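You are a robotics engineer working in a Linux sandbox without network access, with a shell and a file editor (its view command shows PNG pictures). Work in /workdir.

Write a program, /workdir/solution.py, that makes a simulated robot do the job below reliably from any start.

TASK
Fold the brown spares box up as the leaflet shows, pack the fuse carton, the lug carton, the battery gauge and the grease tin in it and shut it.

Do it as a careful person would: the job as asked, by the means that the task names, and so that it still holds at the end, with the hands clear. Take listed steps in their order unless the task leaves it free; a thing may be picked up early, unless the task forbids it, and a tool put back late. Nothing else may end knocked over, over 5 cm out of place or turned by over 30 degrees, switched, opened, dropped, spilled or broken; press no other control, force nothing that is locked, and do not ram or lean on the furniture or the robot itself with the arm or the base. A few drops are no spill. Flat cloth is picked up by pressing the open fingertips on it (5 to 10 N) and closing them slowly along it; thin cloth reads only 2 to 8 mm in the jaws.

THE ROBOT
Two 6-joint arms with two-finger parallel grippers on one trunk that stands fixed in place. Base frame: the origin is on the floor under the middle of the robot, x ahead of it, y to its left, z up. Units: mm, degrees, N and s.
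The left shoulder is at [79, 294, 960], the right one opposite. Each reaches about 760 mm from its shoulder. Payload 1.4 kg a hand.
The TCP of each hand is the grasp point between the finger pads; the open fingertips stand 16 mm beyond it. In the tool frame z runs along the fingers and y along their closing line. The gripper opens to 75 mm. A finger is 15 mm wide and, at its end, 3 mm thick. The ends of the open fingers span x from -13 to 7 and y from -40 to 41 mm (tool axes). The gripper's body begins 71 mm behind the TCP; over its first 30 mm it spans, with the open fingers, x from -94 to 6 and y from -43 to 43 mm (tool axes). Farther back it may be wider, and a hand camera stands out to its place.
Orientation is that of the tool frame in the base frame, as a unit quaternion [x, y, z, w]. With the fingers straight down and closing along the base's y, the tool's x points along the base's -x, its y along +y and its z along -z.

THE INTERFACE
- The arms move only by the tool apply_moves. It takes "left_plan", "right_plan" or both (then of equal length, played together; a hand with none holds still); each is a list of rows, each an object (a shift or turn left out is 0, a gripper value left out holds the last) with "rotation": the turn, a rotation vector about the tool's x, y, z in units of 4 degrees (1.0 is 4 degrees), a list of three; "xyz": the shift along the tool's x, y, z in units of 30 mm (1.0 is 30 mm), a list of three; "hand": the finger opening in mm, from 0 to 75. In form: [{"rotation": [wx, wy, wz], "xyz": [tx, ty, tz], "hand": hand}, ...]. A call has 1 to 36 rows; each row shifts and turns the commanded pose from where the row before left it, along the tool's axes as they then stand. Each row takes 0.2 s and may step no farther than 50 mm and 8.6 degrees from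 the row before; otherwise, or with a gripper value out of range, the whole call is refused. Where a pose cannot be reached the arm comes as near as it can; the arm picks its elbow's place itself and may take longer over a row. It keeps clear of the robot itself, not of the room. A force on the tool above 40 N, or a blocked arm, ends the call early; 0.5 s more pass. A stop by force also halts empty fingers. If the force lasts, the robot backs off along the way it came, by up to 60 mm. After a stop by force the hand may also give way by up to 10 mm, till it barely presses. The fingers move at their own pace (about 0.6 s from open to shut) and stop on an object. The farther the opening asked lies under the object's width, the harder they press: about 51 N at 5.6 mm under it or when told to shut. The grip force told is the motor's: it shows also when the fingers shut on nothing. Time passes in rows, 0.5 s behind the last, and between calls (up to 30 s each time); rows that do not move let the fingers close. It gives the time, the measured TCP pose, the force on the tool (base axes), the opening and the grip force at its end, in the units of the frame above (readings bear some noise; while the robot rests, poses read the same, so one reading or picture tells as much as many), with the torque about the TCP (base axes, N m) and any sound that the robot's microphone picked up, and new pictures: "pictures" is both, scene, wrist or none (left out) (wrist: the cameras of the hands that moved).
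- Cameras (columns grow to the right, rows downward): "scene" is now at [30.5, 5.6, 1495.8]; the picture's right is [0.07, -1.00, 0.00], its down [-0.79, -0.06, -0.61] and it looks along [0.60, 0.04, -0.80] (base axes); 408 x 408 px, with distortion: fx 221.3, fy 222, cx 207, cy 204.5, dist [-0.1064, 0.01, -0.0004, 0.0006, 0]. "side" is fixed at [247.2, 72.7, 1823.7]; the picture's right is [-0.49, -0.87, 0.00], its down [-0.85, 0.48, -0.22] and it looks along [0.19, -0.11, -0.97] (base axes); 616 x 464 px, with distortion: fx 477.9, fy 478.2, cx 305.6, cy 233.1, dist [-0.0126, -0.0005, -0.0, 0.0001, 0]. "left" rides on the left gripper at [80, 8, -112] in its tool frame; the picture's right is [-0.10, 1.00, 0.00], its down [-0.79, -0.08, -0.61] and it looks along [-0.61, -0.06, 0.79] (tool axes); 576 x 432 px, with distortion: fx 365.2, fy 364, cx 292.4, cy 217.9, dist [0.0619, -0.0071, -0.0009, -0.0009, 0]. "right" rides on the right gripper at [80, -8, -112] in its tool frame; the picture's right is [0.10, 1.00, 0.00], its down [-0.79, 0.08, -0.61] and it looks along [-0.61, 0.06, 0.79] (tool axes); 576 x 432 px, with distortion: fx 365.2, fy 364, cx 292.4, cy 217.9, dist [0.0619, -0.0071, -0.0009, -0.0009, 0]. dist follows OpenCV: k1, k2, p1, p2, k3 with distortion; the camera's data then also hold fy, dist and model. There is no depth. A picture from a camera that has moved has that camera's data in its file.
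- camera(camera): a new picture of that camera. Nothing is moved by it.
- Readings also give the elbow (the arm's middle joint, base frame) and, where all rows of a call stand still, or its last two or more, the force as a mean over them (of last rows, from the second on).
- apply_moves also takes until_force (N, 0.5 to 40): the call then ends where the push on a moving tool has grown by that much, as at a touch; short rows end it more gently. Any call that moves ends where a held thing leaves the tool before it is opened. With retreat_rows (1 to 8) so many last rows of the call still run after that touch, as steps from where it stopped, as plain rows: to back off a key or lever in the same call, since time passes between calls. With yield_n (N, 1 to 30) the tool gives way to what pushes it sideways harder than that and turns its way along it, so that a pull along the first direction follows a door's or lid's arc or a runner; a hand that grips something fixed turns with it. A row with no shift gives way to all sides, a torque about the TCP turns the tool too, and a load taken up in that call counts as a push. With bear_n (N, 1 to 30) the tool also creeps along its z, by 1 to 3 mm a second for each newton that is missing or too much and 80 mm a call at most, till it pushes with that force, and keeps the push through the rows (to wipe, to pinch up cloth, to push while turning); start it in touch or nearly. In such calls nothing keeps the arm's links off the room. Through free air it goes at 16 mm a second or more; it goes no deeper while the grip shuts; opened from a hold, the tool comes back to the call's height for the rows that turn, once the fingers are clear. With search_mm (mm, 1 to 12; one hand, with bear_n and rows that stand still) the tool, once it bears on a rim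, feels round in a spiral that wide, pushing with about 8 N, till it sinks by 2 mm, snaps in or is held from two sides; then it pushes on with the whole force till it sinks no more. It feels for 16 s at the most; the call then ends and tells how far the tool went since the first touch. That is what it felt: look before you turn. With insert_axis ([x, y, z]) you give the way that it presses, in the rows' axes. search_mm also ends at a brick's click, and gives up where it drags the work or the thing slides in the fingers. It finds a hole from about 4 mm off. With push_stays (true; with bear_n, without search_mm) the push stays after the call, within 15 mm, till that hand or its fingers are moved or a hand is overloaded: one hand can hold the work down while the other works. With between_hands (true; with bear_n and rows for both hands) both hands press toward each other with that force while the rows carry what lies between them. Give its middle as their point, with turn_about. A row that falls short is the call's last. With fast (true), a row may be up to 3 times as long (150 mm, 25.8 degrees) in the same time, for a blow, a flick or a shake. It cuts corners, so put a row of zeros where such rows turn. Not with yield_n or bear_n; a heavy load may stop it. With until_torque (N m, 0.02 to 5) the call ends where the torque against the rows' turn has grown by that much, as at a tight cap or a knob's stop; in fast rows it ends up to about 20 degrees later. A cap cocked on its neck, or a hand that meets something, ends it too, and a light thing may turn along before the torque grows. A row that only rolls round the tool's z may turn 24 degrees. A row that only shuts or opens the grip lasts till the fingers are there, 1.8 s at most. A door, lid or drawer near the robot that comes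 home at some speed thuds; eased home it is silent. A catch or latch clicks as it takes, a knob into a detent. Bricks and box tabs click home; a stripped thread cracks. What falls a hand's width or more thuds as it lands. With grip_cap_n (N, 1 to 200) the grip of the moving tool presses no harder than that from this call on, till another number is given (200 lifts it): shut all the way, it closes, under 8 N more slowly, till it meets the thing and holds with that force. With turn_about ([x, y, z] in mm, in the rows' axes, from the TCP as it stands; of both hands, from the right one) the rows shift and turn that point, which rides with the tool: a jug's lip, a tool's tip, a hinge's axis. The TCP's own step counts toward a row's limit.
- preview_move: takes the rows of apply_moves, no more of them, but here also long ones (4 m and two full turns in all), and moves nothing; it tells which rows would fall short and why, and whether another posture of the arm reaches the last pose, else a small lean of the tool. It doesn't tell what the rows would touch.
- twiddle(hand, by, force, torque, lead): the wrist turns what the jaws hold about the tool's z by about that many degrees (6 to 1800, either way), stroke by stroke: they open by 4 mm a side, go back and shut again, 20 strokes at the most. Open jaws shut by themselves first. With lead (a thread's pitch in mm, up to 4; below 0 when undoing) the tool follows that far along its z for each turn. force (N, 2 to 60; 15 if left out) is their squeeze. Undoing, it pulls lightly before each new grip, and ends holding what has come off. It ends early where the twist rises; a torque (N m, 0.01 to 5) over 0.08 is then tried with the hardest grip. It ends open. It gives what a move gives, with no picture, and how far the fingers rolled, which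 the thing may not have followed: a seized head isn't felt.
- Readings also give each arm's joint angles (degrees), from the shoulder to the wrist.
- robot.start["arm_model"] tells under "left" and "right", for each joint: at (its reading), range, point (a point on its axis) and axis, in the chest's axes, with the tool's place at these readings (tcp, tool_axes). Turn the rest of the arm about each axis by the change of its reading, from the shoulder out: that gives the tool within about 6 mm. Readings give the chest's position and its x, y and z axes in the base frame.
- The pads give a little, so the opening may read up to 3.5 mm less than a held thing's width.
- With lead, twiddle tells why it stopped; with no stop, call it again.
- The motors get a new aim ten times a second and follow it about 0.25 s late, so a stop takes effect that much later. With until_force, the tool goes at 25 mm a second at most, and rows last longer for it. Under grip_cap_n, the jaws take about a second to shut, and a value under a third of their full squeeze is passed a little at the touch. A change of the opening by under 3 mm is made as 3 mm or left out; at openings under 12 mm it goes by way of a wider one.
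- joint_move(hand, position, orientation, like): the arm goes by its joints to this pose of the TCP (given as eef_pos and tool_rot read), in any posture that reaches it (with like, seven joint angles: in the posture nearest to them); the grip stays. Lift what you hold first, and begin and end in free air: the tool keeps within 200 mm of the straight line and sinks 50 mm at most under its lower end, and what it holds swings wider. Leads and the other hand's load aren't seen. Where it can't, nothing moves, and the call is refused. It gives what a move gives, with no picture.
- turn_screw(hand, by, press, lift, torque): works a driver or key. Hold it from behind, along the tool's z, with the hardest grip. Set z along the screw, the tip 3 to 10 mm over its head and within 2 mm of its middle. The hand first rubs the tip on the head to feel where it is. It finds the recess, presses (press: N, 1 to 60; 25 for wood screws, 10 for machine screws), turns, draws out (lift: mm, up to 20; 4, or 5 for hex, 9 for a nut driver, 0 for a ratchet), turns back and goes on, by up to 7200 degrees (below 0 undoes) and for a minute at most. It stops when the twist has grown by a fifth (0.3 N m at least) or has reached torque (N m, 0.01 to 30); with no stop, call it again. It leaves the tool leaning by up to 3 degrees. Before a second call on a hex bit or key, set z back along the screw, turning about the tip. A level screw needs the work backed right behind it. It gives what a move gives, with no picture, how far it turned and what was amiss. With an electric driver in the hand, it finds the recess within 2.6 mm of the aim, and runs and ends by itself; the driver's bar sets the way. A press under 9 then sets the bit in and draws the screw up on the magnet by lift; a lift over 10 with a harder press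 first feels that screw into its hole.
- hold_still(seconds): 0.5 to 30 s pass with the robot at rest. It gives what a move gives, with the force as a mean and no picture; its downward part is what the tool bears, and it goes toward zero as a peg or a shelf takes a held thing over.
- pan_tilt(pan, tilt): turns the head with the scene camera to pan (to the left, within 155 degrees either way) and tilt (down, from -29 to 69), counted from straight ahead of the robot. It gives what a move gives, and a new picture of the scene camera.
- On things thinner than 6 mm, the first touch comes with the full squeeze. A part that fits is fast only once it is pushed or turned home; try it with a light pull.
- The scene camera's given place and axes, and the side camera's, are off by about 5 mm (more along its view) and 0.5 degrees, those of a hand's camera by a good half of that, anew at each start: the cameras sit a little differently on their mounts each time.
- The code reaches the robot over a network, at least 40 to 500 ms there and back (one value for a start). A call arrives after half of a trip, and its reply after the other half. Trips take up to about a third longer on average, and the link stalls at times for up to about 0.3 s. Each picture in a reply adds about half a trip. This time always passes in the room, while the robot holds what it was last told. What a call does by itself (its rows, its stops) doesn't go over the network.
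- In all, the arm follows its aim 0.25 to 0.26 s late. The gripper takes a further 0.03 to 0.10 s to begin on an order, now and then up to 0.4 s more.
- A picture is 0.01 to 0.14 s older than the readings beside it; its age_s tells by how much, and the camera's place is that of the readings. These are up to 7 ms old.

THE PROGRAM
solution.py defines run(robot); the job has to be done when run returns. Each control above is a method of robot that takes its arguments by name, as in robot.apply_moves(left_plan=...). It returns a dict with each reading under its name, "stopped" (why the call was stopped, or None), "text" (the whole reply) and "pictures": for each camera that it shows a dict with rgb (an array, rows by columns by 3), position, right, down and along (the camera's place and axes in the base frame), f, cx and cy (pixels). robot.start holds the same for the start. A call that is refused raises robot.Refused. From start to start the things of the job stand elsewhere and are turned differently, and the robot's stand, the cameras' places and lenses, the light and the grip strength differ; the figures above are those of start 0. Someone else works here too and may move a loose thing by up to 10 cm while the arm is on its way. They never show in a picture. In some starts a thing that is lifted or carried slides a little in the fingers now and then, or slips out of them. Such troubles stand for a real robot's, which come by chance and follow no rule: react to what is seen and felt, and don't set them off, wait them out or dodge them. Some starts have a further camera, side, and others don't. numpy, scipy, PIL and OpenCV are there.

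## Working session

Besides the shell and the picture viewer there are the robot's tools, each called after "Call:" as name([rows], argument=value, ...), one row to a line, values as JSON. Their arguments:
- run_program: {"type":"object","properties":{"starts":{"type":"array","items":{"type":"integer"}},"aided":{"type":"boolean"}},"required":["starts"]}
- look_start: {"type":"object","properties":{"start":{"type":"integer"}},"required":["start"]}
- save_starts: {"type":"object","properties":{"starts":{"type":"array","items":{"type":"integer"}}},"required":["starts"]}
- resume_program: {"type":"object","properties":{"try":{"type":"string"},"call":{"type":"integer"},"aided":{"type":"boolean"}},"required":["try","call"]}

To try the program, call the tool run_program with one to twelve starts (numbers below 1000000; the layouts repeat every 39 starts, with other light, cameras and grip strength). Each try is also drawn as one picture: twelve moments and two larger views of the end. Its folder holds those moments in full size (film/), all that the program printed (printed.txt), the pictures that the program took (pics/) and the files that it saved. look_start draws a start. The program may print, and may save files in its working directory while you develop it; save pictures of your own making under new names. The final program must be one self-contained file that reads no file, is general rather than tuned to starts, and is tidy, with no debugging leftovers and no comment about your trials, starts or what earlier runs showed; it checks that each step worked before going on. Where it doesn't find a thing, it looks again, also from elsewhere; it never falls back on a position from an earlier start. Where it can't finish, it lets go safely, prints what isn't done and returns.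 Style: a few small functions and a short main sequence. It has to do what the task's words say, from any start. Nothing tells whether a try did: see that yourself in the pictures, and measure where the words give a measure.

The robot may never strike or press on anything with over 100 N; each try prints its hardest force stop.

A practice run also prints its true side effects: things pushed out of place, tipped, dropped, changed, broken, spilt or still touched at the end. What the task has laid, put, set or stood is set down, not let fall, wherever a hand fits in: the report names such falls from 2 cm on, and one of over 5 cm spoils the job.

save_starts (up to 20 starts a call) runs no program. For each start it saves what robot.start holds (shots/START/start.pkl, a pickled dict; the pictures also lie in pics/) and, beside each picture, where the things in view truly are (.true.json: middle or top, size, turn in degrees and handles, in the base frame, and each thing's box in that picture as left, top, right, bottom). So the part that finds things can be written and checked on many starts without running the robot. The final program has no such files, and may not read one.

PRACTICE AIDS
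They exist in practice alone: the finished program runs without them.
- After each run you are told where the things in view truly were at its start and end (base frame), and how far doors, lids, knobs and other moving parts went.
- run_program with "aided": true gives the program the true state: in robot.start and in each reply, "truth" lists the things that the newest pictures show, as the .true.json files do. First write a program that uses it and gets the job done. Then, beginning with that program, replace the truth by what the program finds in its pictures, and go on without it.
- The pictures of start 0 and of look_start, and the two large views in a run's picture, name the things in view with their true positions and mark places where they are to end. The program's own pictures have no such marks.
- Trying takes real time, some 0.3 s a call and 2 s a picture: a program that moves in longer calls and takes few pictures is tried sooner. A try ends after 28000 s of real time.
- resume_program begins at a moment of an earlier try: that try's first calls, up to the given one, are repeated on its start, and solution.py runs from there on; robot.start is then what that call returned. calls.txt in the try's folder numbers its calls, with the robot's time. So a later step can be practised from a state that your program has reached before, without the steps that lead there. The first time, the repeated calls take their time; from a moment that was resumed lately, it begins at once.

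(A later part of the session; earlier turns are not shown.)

```bash
cd /workdir && cat dev/common.py dev/t37.py dev/t14.py; cat src/b_arm.py
```

```text
import pickle,os,time
np.set_printoptions(suppress=True,linewidth=200,precision=1)
SHORT={'inner wall':'iw','wall top':'wt','front wall':'fw','right front ear':'rfe','left front ear':'lfe','right back ear':'rbe','left back ear':'lbe','right side':'rs','left side':'ls','back wall':'bw','lid':'lid','lid flap':'flap','right lid wing':'rw','left lid wing':'lw'}
KEY={'iw':'inner','wt':'top','fw':'front','rfe':('front ear',1),'lfe':('front ear',-1),'rbe':('back ear',1),'lbe':('back ear',-1),'rs':('side',1),'ls':('side',-1),'bw':'back','lid':'lid','flap':'flap','rw':('wing',1),'lw':('wing',-1)}
ITEM_NAMES=('fuse carton','lug carton','battery gauge','grease tin')
def things(o):
    t=o.get('truth'); t=t if isinstance(t,list) else t['things']
    return {x['name'].replace('brown spares box','').strip():x for x in t}
LAST={}; SEEN={}
def mine(t):
    a,b=LAST.get('frame',(ZERO,ZERO)); d=wrap(b[2]-a[2]); return b+turned(d*EZ)@vec(*(t['centre'][:2]-a[:2]),0)+EZ*(t['yaw']+d-b[2])
def true_box():
    T=LAST; return Box(*mine(T['']),{KEY[v]:T[k]['now'] for k,v in SHORT.items() if k in T})
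PLACE=[ZERO]
def report(tag='',full=False):
    T=LAST; now={v:round(T[k]['now']) for k,v in SHORT.items() if k in T}; p=vec(*T['']['centre'][:2],T['']['yaw'])
    ch=[f"{v}={a}" for v,a in now.items() if abs(a-SEEN.get(v,0))>1.5 or full and a]; SEEN.update({v:a for v,a in now.items() if abs(a-SEEN.get(v,0))>1.5})
    if norm((p-PLACE[0])*(1,1,2))>3 or full: ch.insert(0,'%d,%d,%d'%tuple(p)); PLACE[0]=p
    print(' %s[%s%s]'%(tag,' '.join(ch),' tilt%s'%T['']['tilt'] if T['']['tilt'] else ''),end='')
def show(world,tag='',cam=None,full=False):
    world.robot.camera(camera=cam or ('side' if world.side else 'scene')); report(tag,full); return true_box()
def packed_view(view):
    pic=view.pic
    return dict(pic={**pic,'rgb':cv2.imencode('.png',pic['rgb'])[1]},R=view.start[0],t=view.start[1],hidden=np.packbits(np.isnan(view.brown)),gains=view.gains,side=view.side)
def keep(world,kind,views,old,before,**more):
    b=true_box()
    pickle.dump(dict(kind=kind,views=[packed_view(v) for v in views],prior=(old.place,old.angles),true=(b.place,b.angles),before=before,found=(world.box.place,world.box.angles),
        items={n:mine(LAST[n]) for n in ITEM_NAMES if n in LAST},doing=getattr(world,'doing',''),table=world.table.__dict__,**more),open('look_%04d.pkl'%world.robot.n,'wb'))
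def extra(o,n=150):
    return ' | '.join(l for l in o['text'].split('\n') if not l.startswith(('time','left_','right_','chest','head','left joints','right joints','stops so far')))[:n]
def say(arm,box,tag=''):
    s=arm.pose(); print(tag,arm.side[0],'tip',(s.tip()-box.t)@box.R,'err',(s.tip()-arm.step.tip())@box.R,turn_of(s.R@arm.step.R.T)@box.R,'w %.1f'%arm.width,'g%.0f'%arm.reply[arm.side+'_gripper_force'],extra(arm.reply),end='')
def describe(world,move):
    f,a=move.func,move.args
    if f is perform:
        _,task,i,k,h=a; arm,way=world.arms[i],task.ways[k][1]; return 'DO %s %s %s %s'%(task,arm.side[0],np.hstack(way).round().astype(int),'' if h is None else ((h.tip()-world.box.t)@world.box.R).round())
    if f is slide: return 'SLIDE %s %s %s'%(a[2].side[0],a[1].name[1],a[-1][-1].round())
    if f is tow: return 'TOW '+' '.join('%s %s %s'%(g[0].side[0],g[1].tip().round()[:2],g[2].round()[:2]) for g in a[1:])
    return 'ASIDE %s %s'%(a[3].name,a[3].place)
def note(world,move):
    world.doing=describe(world,move); print('\n%d t%.0f'%(world.robot.n,max(a.reply['time'] for a in world.arms)),world.doing,end='')
    if getattr(world,'auto',None): save(world)
def near_yaw(b,old): return b.moved(b.x,b.y,old.yaw+wrap(b.yaw-old.yaw)) if old else b
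def probe(world,arm,box,rear,helper,short=None):
    robot=world.robot
    robot.camera(camera='side' if world.side else 'scene')
    T=LAST; b=true_box(); s=arm.pose(); at=lambda p:((p-b.t)@b.R)[1:].round()
    print('\n  %d'%robot.n,' '.join('%s%.0f'%(SHORT[k]*(k in robot.fresh) or '?',T[k]['now']) for k in ('back wall','lid','lid flap')),'box',((b.t-box.t)@box.R)[:2].round(),'%.0f'%wrap(b.yaw-box.yaw),
        'A',at(s.tip()),'B',at(helper.pose().tip()),'edge',at(b.at(0,307,HALF,'flap')),'' if short is None else short.round(),end='')
RealWorld=World
class World(RealWorld):
    shot=[]
    def __init__(s,robot):
        RealWorld.__init__(s,robot); s.side='side' in robot.start['pictures']; s.auto=True
    def view(s,arm=None):
        v=RealWorld.view(s,arm); v.pic=s.robot.pic; v.start=v.R,v.t; v.gains=arm.gains if arm else s.gains; v.side=arm and arm.side; s.shot=s.shot[-11:]+[v]; return v
    def look(s,arm):
        s.shot=[]; old=s.box
        try: return RealWorld.look(s,arm)
        finally: keep(s,'look',s.shot,old,s.before); d=(s.box.t-true_box().t)@s.box.R; print(' L%d,%d%s'%(round(d[0]),round(d[1]),'?'*(len(s.shot)-1)),end='')
    def survey(s):
        s.shot=[]; old,before=s.box,s.before
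        try: RealWorld.survey(s)
        finally:
            keep(s,'survey',s.shot,old,before); report(); t=true_box(); b=s.box; d=(b.t-t.t)@b.R; dy=wrap(b.yaw-t.yaw)
            off=['%s=%.0f'%(v,b.angles[k]) for v,k in KEY.items() if abs(b.angles[k]-t.angles[k])>5 or k in before and v not in('iw',) and len(before)==1 and abs(b.angles[k]-t.angles[k])>3]
            if norm(d[:2])>4 or abs(dy)>1.5: off.insert(0,'e%.0f,%.0f,%.0f'%(d[0],d[1],dy))
            for n,i in s.items.items():
                if n in LAST and norm((i.place-mine(LAST[n]))[:2])>14: off.append('%s off %.0f'%(n[:3],norm((i.place-mine(LAST[n]))[:2])))
            if len(s.shot)>3: off.append('views%d'%len(s.shot))
            if off: print(' {%s}'%' '.join(off),end='')
_calibrate=calibrate
def calibrate(world,arm):
    m=_calibrate(world,arm); print(' cal %s %.2f'%(arm.side[0],m),end=''); return m
class Counted:
    def __init__(s,r): s.r=r; s.n=0; s.bad=0; s.start=r.start; s.Refused=r.Refused
    def __getattr__(s,k):
        f=getattr(s.r,k)
        def g(**kw):
            s.n+=1; o=f(**kw)
            if k=='camera':
                s.pic=o['pictures'][kw['camera']]
                if o.get('truth'): s.fresh=things(o); LAST.update(s.fresh)
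            if o.get('stopped') or (k!='preview_move' and 'out of reach' in o.get('text','')) or 'leant' in o.get('text',''):
                left='left the tool' in (o.get('stopped') or ''); print(' ~' if left else ' !!%d %s'%(s.n,extra(o,150).replace('approached as far as the arm can','').replace('the force on the tool passed its limit at','').replace('(the readings are from after the stop)','').split('; the comm')[0]),end=''); s.bad+=not left; assert s.bad<15
            for sound in ('click','thud','crack'):
                if sound in o.get('text',''): print(' *'+sound,end='')
            return o
        return g
def save(world):
    r=world.robot; d=[{k:(v.parts if isinstance(v,Step) else v) for k,v in a.__dict__.items() if k not in('robot','path','pair')} for a in world.arms]
    for x in d: x['reply']={k:v for k,v in x['reply'].items() if k!='pictures'}
    os.makedirs('/workdir/dev/ck',exist_ok=True); b=world.box
    W=dict(gains=world.gains,side=world.side,head=world.head,packed=world.packed,heading=world.heading)
    pickle.dump((d,dict(LAST),r.n,world.table.__dict__,W,(b.place,b.angles),{n:i.place for n,i in world.items.items()},[t.tried for t in TASKS]),open('/workdir/dev/ck/%s_%d.pkl'%(os.path.basename(os.getcwd()).replace('_start','s'),r.n),'wb'))
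TASKS=[]
def restore(robot,name):
    d,last,n,T,W,box,items,tried=pickle.load(open('/workdir/dev/ck/%s.pkl'%name,'rb')); LAST.update(last); robot.n=n
    w=World.__new__(World); w.robot=robot; w.arms=[]; w.missed=[]; w.asides=0; w.before={}; w.rng=np.random.default_rng(n); w.auto=True; w.table=Table.__new__(Table); w.table.__dict__.update(T); w.__dict__.update(W)
    w.box=Box(*box[0],box[1]); w.items={n:Item(n,*p) for n,p in items.items()}
    for x in d:
        a=Arm.__new__(Arm); a.creep=0; a.taken=None; a.__dict__.update(x); a.robot=robot; a.step=Step(*x['step']); a.home=Step(*x['home']); a.parked=a.balls(a.home,HAND_OUTLINE)[2:]; w.arms.append(a); a.pair=w.arms
    TASKS[:]=all_tasks(w)
    for t,k in zip(TASKS,tried): t.tried=k
    return w
def begin(robot):
    w=World(robot); TASKS[:]=all_tasks(w); go_home(w); prepare(w); t=vec(*true_box().place); LAST['frame']=t,vec(*w.box.place); print(' frame',(w.box.place-t).round(1),'edge',w.table.edge,end=''); return w
def run(robot):
    try: trial(Counted(robot))
    except Exception:
        import traceback; traceback.print_exc(file=__import__('sys').stdout)
    print('\n'*2500)
def rprobe(world,arm,box,way):
    robot=world.robot; o=arm.reply; robot.camera(camera='side' if world.side else 'scene'); T=LAST; b=true_box(); s=arm.pose()
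    at=lambda p:((p-b.t)@b.R+76.5*EY)[1:].round()
    print('\n  %d'%robot.n,','.join('%.0f%s'%(T[k]['now'],'?'*(k not in robot.fresh)) for k in ('front wall','wall top','inner wall')),'in',at(s.tip(-way[1])),'out',at(s.tip(way[1])),'cmd',at(arm.step.tip(-way[1])),
      'lean%.0f'%np.degrees(np.arcsin(s.R[:,2]@b.R[:,1])),'w%.1f g%.0f'%(arm.width,o[arm.side+'_gripper_force']),'F',(vec(*o[arm.side+'_force'])@b.R).round(),'tab',at(b.at(50,-180.7,HALF,'inner')),'z%.0f'%T['']['centre'][2],T['']['tilt'],end='')
def trial(robot):
    w=restore(robot,'096s79_697'); count=[0]; w.auto=False
    def limited(world,move,f=note):
        f(world,move); count[0]+=1; assert count[0]<=7
    globals()['note']=limited
    work(w,TASKS); print(); show(w,'end',full=True)
def trial(robot):
    w=begin(robot); count=[0]
    def limited(world,move,f=note):
        f(world,move); count[0]+=move.func is not perform
        assert count[0]<32 and (move.func is not perform or len(move.args[1].tried)<(8 if isinstance(move.args[1],Pinch) else 3)) and world.arms[0].reply['time']<3000
    globals()['note']=limited
    work(w,TASKS); print(); show(w,'end',full=True)
# ---------------------------------------------------------------- arm control

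TIP = vec(3, 0, 16)
FLEX = vec(0, .06, .2, .26, .25, .25)
BACKLASH = vec(.13, .07, .02, .05, .04, .07)
ROOTS = {'left': vec(60, 300, 960), 'right': vec(60, -300, 960)}
PARKED = {'left': vec(26, 1, 92, 79, -28, 64), 'right': vec(-26, 1, 92, 79, 28, -64)}
STILL = dict(xyz=[0, 0, 0])


class Step:
    """A true tool pose with its opening, and the force and moment (N m) that the tool is to exert there."""

    def __init__(self, p, R, opening, force=ZERO, moment=ZERO):
        self.p, self.R, self.opening, self.force, self.moment = self.parts = p, R, opening, force, moment

    def __getitem__(self, index):
        return Step(*(part[index] for part in self.parts))

    def tip(self, finger=0):
        """The end of one finger (-1 or 1 along the tool's y), or the middle between them."""
        return self.p + self.R @ (TIP + finger * (self.opening / 2 + HALF) * EY)

    def but(self, shift=ZERO, opening=None):
        """The step without its load, shifted or opened otherwise."""
        return Step(self.p + shift, self.R, self.opening if opening is None else opening)

    def back(self, distance):
        """The step without its load, drawn back along the fingers."""
        return self.but(-distance * self.R[..., 2])

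    def pushing(self, force, at=None, moment=ZERO):
        lever = ((self.tip() if at is None else at) - self.p) / 1000
        return Step(self.p, self.R, self.opening, self.force + force, self.moment + moment + cross(lever, force))


def stack(steps):
    return Step(*(np.array(part, float) for part in zip(*(step.parts for step in steps))))


def with_tip(point, R, opening, finger=0):
    return Step(point - Step(ZERO, R, opening).tip(finger), R, opening)


class Arm:
    """One arm, driven in true poses: its joint offsets, give and friction are allowed for."""

    def __init__(self, robot, side):
        self.robot, self.side, self.root = robot, side, ROOTS[side]
        self.offset, self.flex, self.mount = np.zeros(6), FLEX.copy(), np.zeros(6)
        self.droop, self.slack, self.clicked, self.taken = np.zeros(6), np.zeros(6), False, None
        self.home = Step(*chain(self.root, PARKED[side])[:2], 75)
        self.parked = self.balls(self.home, HAND_OUTLINE)[2:]
        self.read(robot.start)
        self.rebase()
        self.told, self.grip, self.gains, self.creep = min(self.width, 75.0), 0, 1, 0
        view = View(robot.start['pictures'][side])
        self.camera = self.R.T @ view.R, self.R.T @ (view.t - self.p)

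    def read(self, reply):
        self.reply, self.p = reply, np.array(reply[self.side + '_eef_pos'])
        self.R = Rotation.from_quat(reply[self.side + '_tool_rot']).as_matrix()
        self.width = reply[self.side + '_gripper_width']
        self.clicked |= 'click' in reply['text']
        self.q = joints(ROOTS[self.side], self.p, self.R)

    def rebase(self):
        """Carry on from the measured pose, as the robot does after a stop."""
        self.sent, self.aim, self.wish, self.torque = (self.p, self.R), self.q, self.q, np.zeros(6)
        self.step = self.pose()

    def aim_at(self, p, R):
        """Tell the robot a pose outright, so that its aim and ours are in step."""
        with suppress(self.robot.Refused):
            self.read(self.robot.joint_move(hand=self.side, position=p.tolist(), like=self.reply[self.side + '_joint angles'],
                                            orientation=Rotation.from_matrix(R).as_quat().tolist()))

    def joint_error(self, q, torque, slack):
        load = weight_torque(chain(ZERO, q)) - .55 * torque
        return self.offset + self.flex * load + .07 * np.tanh(load / .1) - BACKLASH * slack

    def pose(self):
        return Step(*chain(self.root, self.q + self.joint_error(self.q, self.torque, self.slack))[:2], self.width)

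    def angles(self, step):
        return joints(self.root, step.p, step.R)

    def load(self, step):
        p, _, points, axes = chain(self.root, self.angles(step))
        return dot(axes, cross(p[..., None, :] - points, step.force[..., None, :]) / 1000 + step.moment[..., None, :])

    def aims(self, step):
        """The joint angles that the motors are told for a step."""
        q, torque = self.angles(step), self.load(step)
        return q - self.joint_error(q, torque, 0) + torque / STIFFNESS

    def balls(self, step, hand=HAND):
        return arm_balls(chain(self.root, self.angles(step)), step.opening, hand)

    def aimed_balls(self, step):
        """Where the robot believes that it is sending the arm."""
        return arm_balls(chain(ROOTS[self.side], self.aims(step)), step.opening)

    def rows(self, q, torque, opening, fast):
        """Rows that bring the true joint angles to q while the joints exert this torque."""
        wish = q - self.joint_error(q, torque, 0)
        aim = wish + torque / STIFFNESS
        self.slack = np.clip(self.slack + (aim - self.aim) / .1, -1, 1)
        self.aim, self.torque, self.wish = aim, torque, wish + BACKLASH * self.slack
        told = np.clip(aim + (FRICTION + BACKLASH) * self.slack - self.droop, LOWEST + .5, HIGHEST - .5)
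        (p0, R0), (p, R) = self.sent, chain(ROOTS[self.side], told)[:2]
        self.sent, w = (p, R), turn_of(R0.T @ R)
        if self.grip:
            self.told = 0.0
        elif abs(opening - self.told) >= 3.05:
            self.told = float(np.clip(opening, 0, 75))
        n = int(max(norm(p - p0) / 48, norm(w) / 8.4) / (3 if fast else 1)) + 1
        return [dict(xyz=((R0 @ turned(w * i / n)).T @ (p - p0) / n / 30).tolist(), rotation=(w / n / 4).tolist(),
                     hand=self.told) for i in range(n)]

    def plan(self, step, pace):
        """Rows along a straight line to a step; pace is in mm a row."""
        a, self.step, rows = self.step, step, []
        w, t0, t1 = turn_of(step.R @ a.R.T), self.torque, self.load(step)
        n = int(max(norm(step.tip() - a.tip()), 4.5 * norm(w), 3 * abs(t1 - t0).max()) / pace) + 1
        for s in np.arange(1, n + 1) / n:
            between = with_tip(a.tip() + s * (step.tip() - a.tip()), turned(s * w) @ a.R, 0)
            rows += self.rows(self.angles(between), t0 + s * (t1 - t0), a.opening + s * (step.opening - a.opening), pace > 48)
        return rows

    def go(self, *steps, pace=12):
        play({self: steps}, pace)

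    def wait(self, rows=4):
        self.go(*[self.step] * rows)


def send(plans, fast=False):
    """Play rows for one or both arms and let them come to rest; gives the row at which card left the jaws, if any."""
    robot, count = next(iter(plans)).robot, max(map(len, plans.values())) + 2
    for i in range(0, count, 36):
        n = min(36, count - i)
        rows = {arm.side + '_plan': (r[i:i + n] + [STILL] * n)[:n] for arm, r in plans.items()}
        try:
            reply = robot.apply_moves(pictures='none', grip_cap_n=max(arm.grip for arm in plans) or 200, fast=fast, **rows)
            ended = reply['stopped'] or 'out of reach' in reply['text'] and 'out of reach'
        except robot.Refused as refusal:
            reply, ended = robot.hold_still(seconds=.5), str(refusal)
        for arm in next(iter(plans)).pair:
            arm.read(reply)
            if ended:
                arm.rebase()
                if not reply['stopped']:
                    arm.aim_at(*arm.sent)
        slipped = ended and re.search(r'row (\d+).*left the tool', ended)
        if slipped:
            return i + int(slipped[1])
        if ended:
            raise Blocked('a move was cut short: ' + ended)


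def play(paths, pace=12):
    """Move arms through their steps, in time with each other."""
    for _ in range(3):
        plans, ends = {arm: [] for arm in paths}, []
        for steps in zip(*paths.values()):
            for arm, step in zip(paths, steps):
                plans[arm] += arm.plan(step, pace)
            ends.append(max(map(len, plans.values())))
            for rows in plans.values():
                rows += [STILL] * (ends[-1] - len(rows))
        held = {other: other.step for other in arm.pair if other not in paths}
        stop = send(plans, pace > 48)
        if not stop:
            return
        for other, step in held.items():
            send({other: other.plan(step, 6)})
        paths = {arm: steps[np.searchsorted(ends[:-1], stop):] for arm, steps in paths.items()}
```

```bash
cd /workdir && cat src/g_move.py src/z_main.py; ls; ls runs 2>/dev/null | tail -30
```

```text
# ---------------------------------------------------------------- moving the arms and the box

def route(world, arm, goal, wide):
    """Steps through free air to a goal, keeping wider of the box by so much."""
    other, start, end = world.other(arm), arm.angles(arm.step), arm.angles(goal)
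    others = np.vstack([other.balls(other.step), other.aimed_balls(other.step)])
    count = int(abs((end - start) * vec(1, 1, 1, .5, .5, .4)).max() / 4) + 3
    s, rng, best = np.linspace(0, 1, count)[:, None], np.random.default_rng(0), (-99, None)
    for tries, spread in ((1, 0), (30, .6), (40, 1.2), (60, 2.2)):
        bends = spread * rng.normal(size=(2, tries, 1, 6)) * vec(8, 8, 8, 12, 12, 25)
        q = start + s * (end - start) + sind(180 * s) * (bends[0] + spread * vec(0, -8, -4, 10, 0, 0))
        q += sind(360 * s) * bends[1] / 2
        openings = np.tile(arm.step.opening + s[:, 0] * (goal.opening - arm.step.opening), (tries, 1))
        steps = Step(*chain(arm.root, q)[:2], openings, 0 * q[..., :3], 0 * q[..., :3])
        balls = arm.balls(steps)
        room = least(arm_room(world, arm, steps, HAND), gap(balls, others) - 20, world.box.gap(balls) - 5 - wide,
                     (balls[..., 2] - balls[..., 3]).min(-1) - TABLE - 20 - wide)
        spare = room.min(1) - min(12, room[0, 0] - 2, room[0, -1] - 2)
        if spare.max() > best[0]:
            best = spare.max(), steps[spare.argmax()]
        if best[0] >= 0:
            break
    if best[0] < -10:
        raise Blocked('there is no free way for the %s arm' % arm.side)
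    return [best[1][i] for i in range(1, count)]


def travel(world, arm, goal, wide=0):
    arm.go(*route(world, arm, goal, wide), pace=32 - .5 * wide)


def approach(world, arm, goal, wide=0):
    """Travel to a place over the box; gives the box as the hand sees it from there."""
    travel(world, arm, goal, wide)
    return world.look(arm)


def park(world, *arms):
    """Bring arms out of the way, and the robot's aim for them back in step with ours."""
    for arm in arms:
        if norm(arm.step.p - arm.home.p) > 10:
            travel(world, arm, arm.home)
        if abs(arm.q - arm.wish).max() > 2:
            arm.aim_at(*arm.sent)


def press_down(world, arm, step):
    """Bring a shut hand down on the card."""
    approach(world, arm, step.but(60 * EZ))
    arm.go(step.but(6 * EZ), pace=15)
    arm.go(step.but(), step, pace=4)


def lift_off(arm):
    arm.go(arm.step.but(), arm.step.but(60 * EZ), pace=10)
def run(robot):
    world = World(robot)
    tasks = all_tasks(world)
    try:
        go_home(world)
        prepare(world)
        work(world, tasks)
    except Exception as trouble:
        print('Stopped:', trouble)
    try:
        let_go(world)
    except Trouble as trouble:
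        print('The arms could not be parked:', trouble)
    left = [str(task) for task in tasks if not task.finished]
    print('Not done: ' + ', '.join(left) if left else 'The box is folded, packed and shut.')
dev
old
pics
runs
shots
solution.py
src
start0
096_start91
096_start93
096_start94
096_start96
096_start97
097_start79
098_start100
098_start101
098_start102
098_start103
098_start104
098_start105
098_start106
098_start107
098_start108
098_start109
098_start98
098_start99
099_start103
099_start110
099_start111
099_start112
099_start113
099_start114
099_start115
099_start116
099_start117
099_start118
099_start119
099_start120
```

```bash
cd /workdir && for s in 103 110 111 112 113 114 115 116 117 118 119 120; do echo "== $s"; grep -v '^$' runs/099_start$s/printed.txt | head -30 | cut -c1-200; wc -l runs/099_start$s/calls.txt; tail -1 runs/099_start$s/calls.txt | cut -c1-100; done
```

```text
== 103
The box is folded, packed and shut.
754 runs/099_start103/calls.txt
754 1833.2 s camera
== 110
Trying again: the grease tin is not in the fingers
The box is folded, packed and shut.
872 runs/099_start110/calls.txt
872 2354.8 s camera
== 111
Trying again: the fingers missed the right side
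The box is folded, packed and shut.
872 runs/099_start111/calls.txt
872 2268.8 s camera
== 112
Trying again: a move was cut short: stopped in row 4 (left hand): the force on the tool passed its limit at 40 N (the readings are from after the stop); the commanded pose is now the measured one
Trying again: a move was cut short: stopped in row 4 (right hand): the force on the tool passed its limit at 40 N (the readings are from after the stop); the commanded pose is now the measured one
The box is folded, packed and shut.
870 runs/099_start112/calls.txt
870 2388.1 s camera
== 113
Trying again: a move was cut short: stopped in row 5 (left hand): the force on the tool passed its limit at 40 N (the readings are from after the stop); the commanded pose is now the measured one
Trying again: a move was cut short: stopped in row 1 (left hand): the force on the tool passed its limit at 40 N (the readings are from after the stop); the commanded pose is now the measured one
Trying again: the battery gauge is not in the fingers
Not done: packing the lug carton, packing the battery gauge, packing the grease tin, shutting the lid
1624 runs/099_start113/calls.txt
1624 3984.0 s apply_moves
== 114
The box is folded, packed and shut.
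760 runs/099_start114/calls.txt
760 1879.3 s camera
== 115
Trying again: a move was cut short: stopped in row 2 (right hand): the force on the tool passed its limit at 40 N (the readings are from after the stop); the commanded pose is now the measured one
Trying again: the battery gauge is not in the fingers
Trying again: the battery gauge is not where it was
Trying again: the battery gauge is not where it was
Trying again: the battery gauge is not where it was
Trying again: the battery gauge is not where it was
Trying again: the grease tin is not where it was
Trying again: the grease tin is not where it was
Trying again: the grease tin is not where it was
Trying again: the grease tin is not where it was
Trying again: the grease tin is not where it was
Trying again: the grease tin is not where it was
Stopped: the grease tin is not in the fingers
Not done: packing the battery gauge, packing the grease tin, shutting the lid
868 runs/099_start115/calls.txt
868 2091.4 s apply_moves
== 116
The box is folded, packed and shut.
771 runs/099_start116/calls.txt
771 2208.7 s camera
== 117
The box is folded, packed and shut.
824 runs/099_start117/calls.txt
824 2023.2 s camera
== 118
Trying again: a move was cut short: stopped in row 7 (left hand): the force on the tool passed its limit at 40 N (the readings are from after the stop); the commanded pose is now the measured one
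The box is folded, packed and shut.
736 runs/099_start118/calls.txt
736 1775.6 s camera
== 119
Trying again: a move was cut short: stopped in row 6 (left hand): the force on the tool passed its limit at 40 N (the readings are from after the stop); the commanded pose is now the measured one
The box is folded, packed and shut.
701 runs/099_start119/calls.txt
701 1720.2 s camera
== 120
Trying again: the grease tin is not in the fingers
The box is folded, packed and shut.
844 runs/099_start120/calls.txt
844 2120.9 s camera
```

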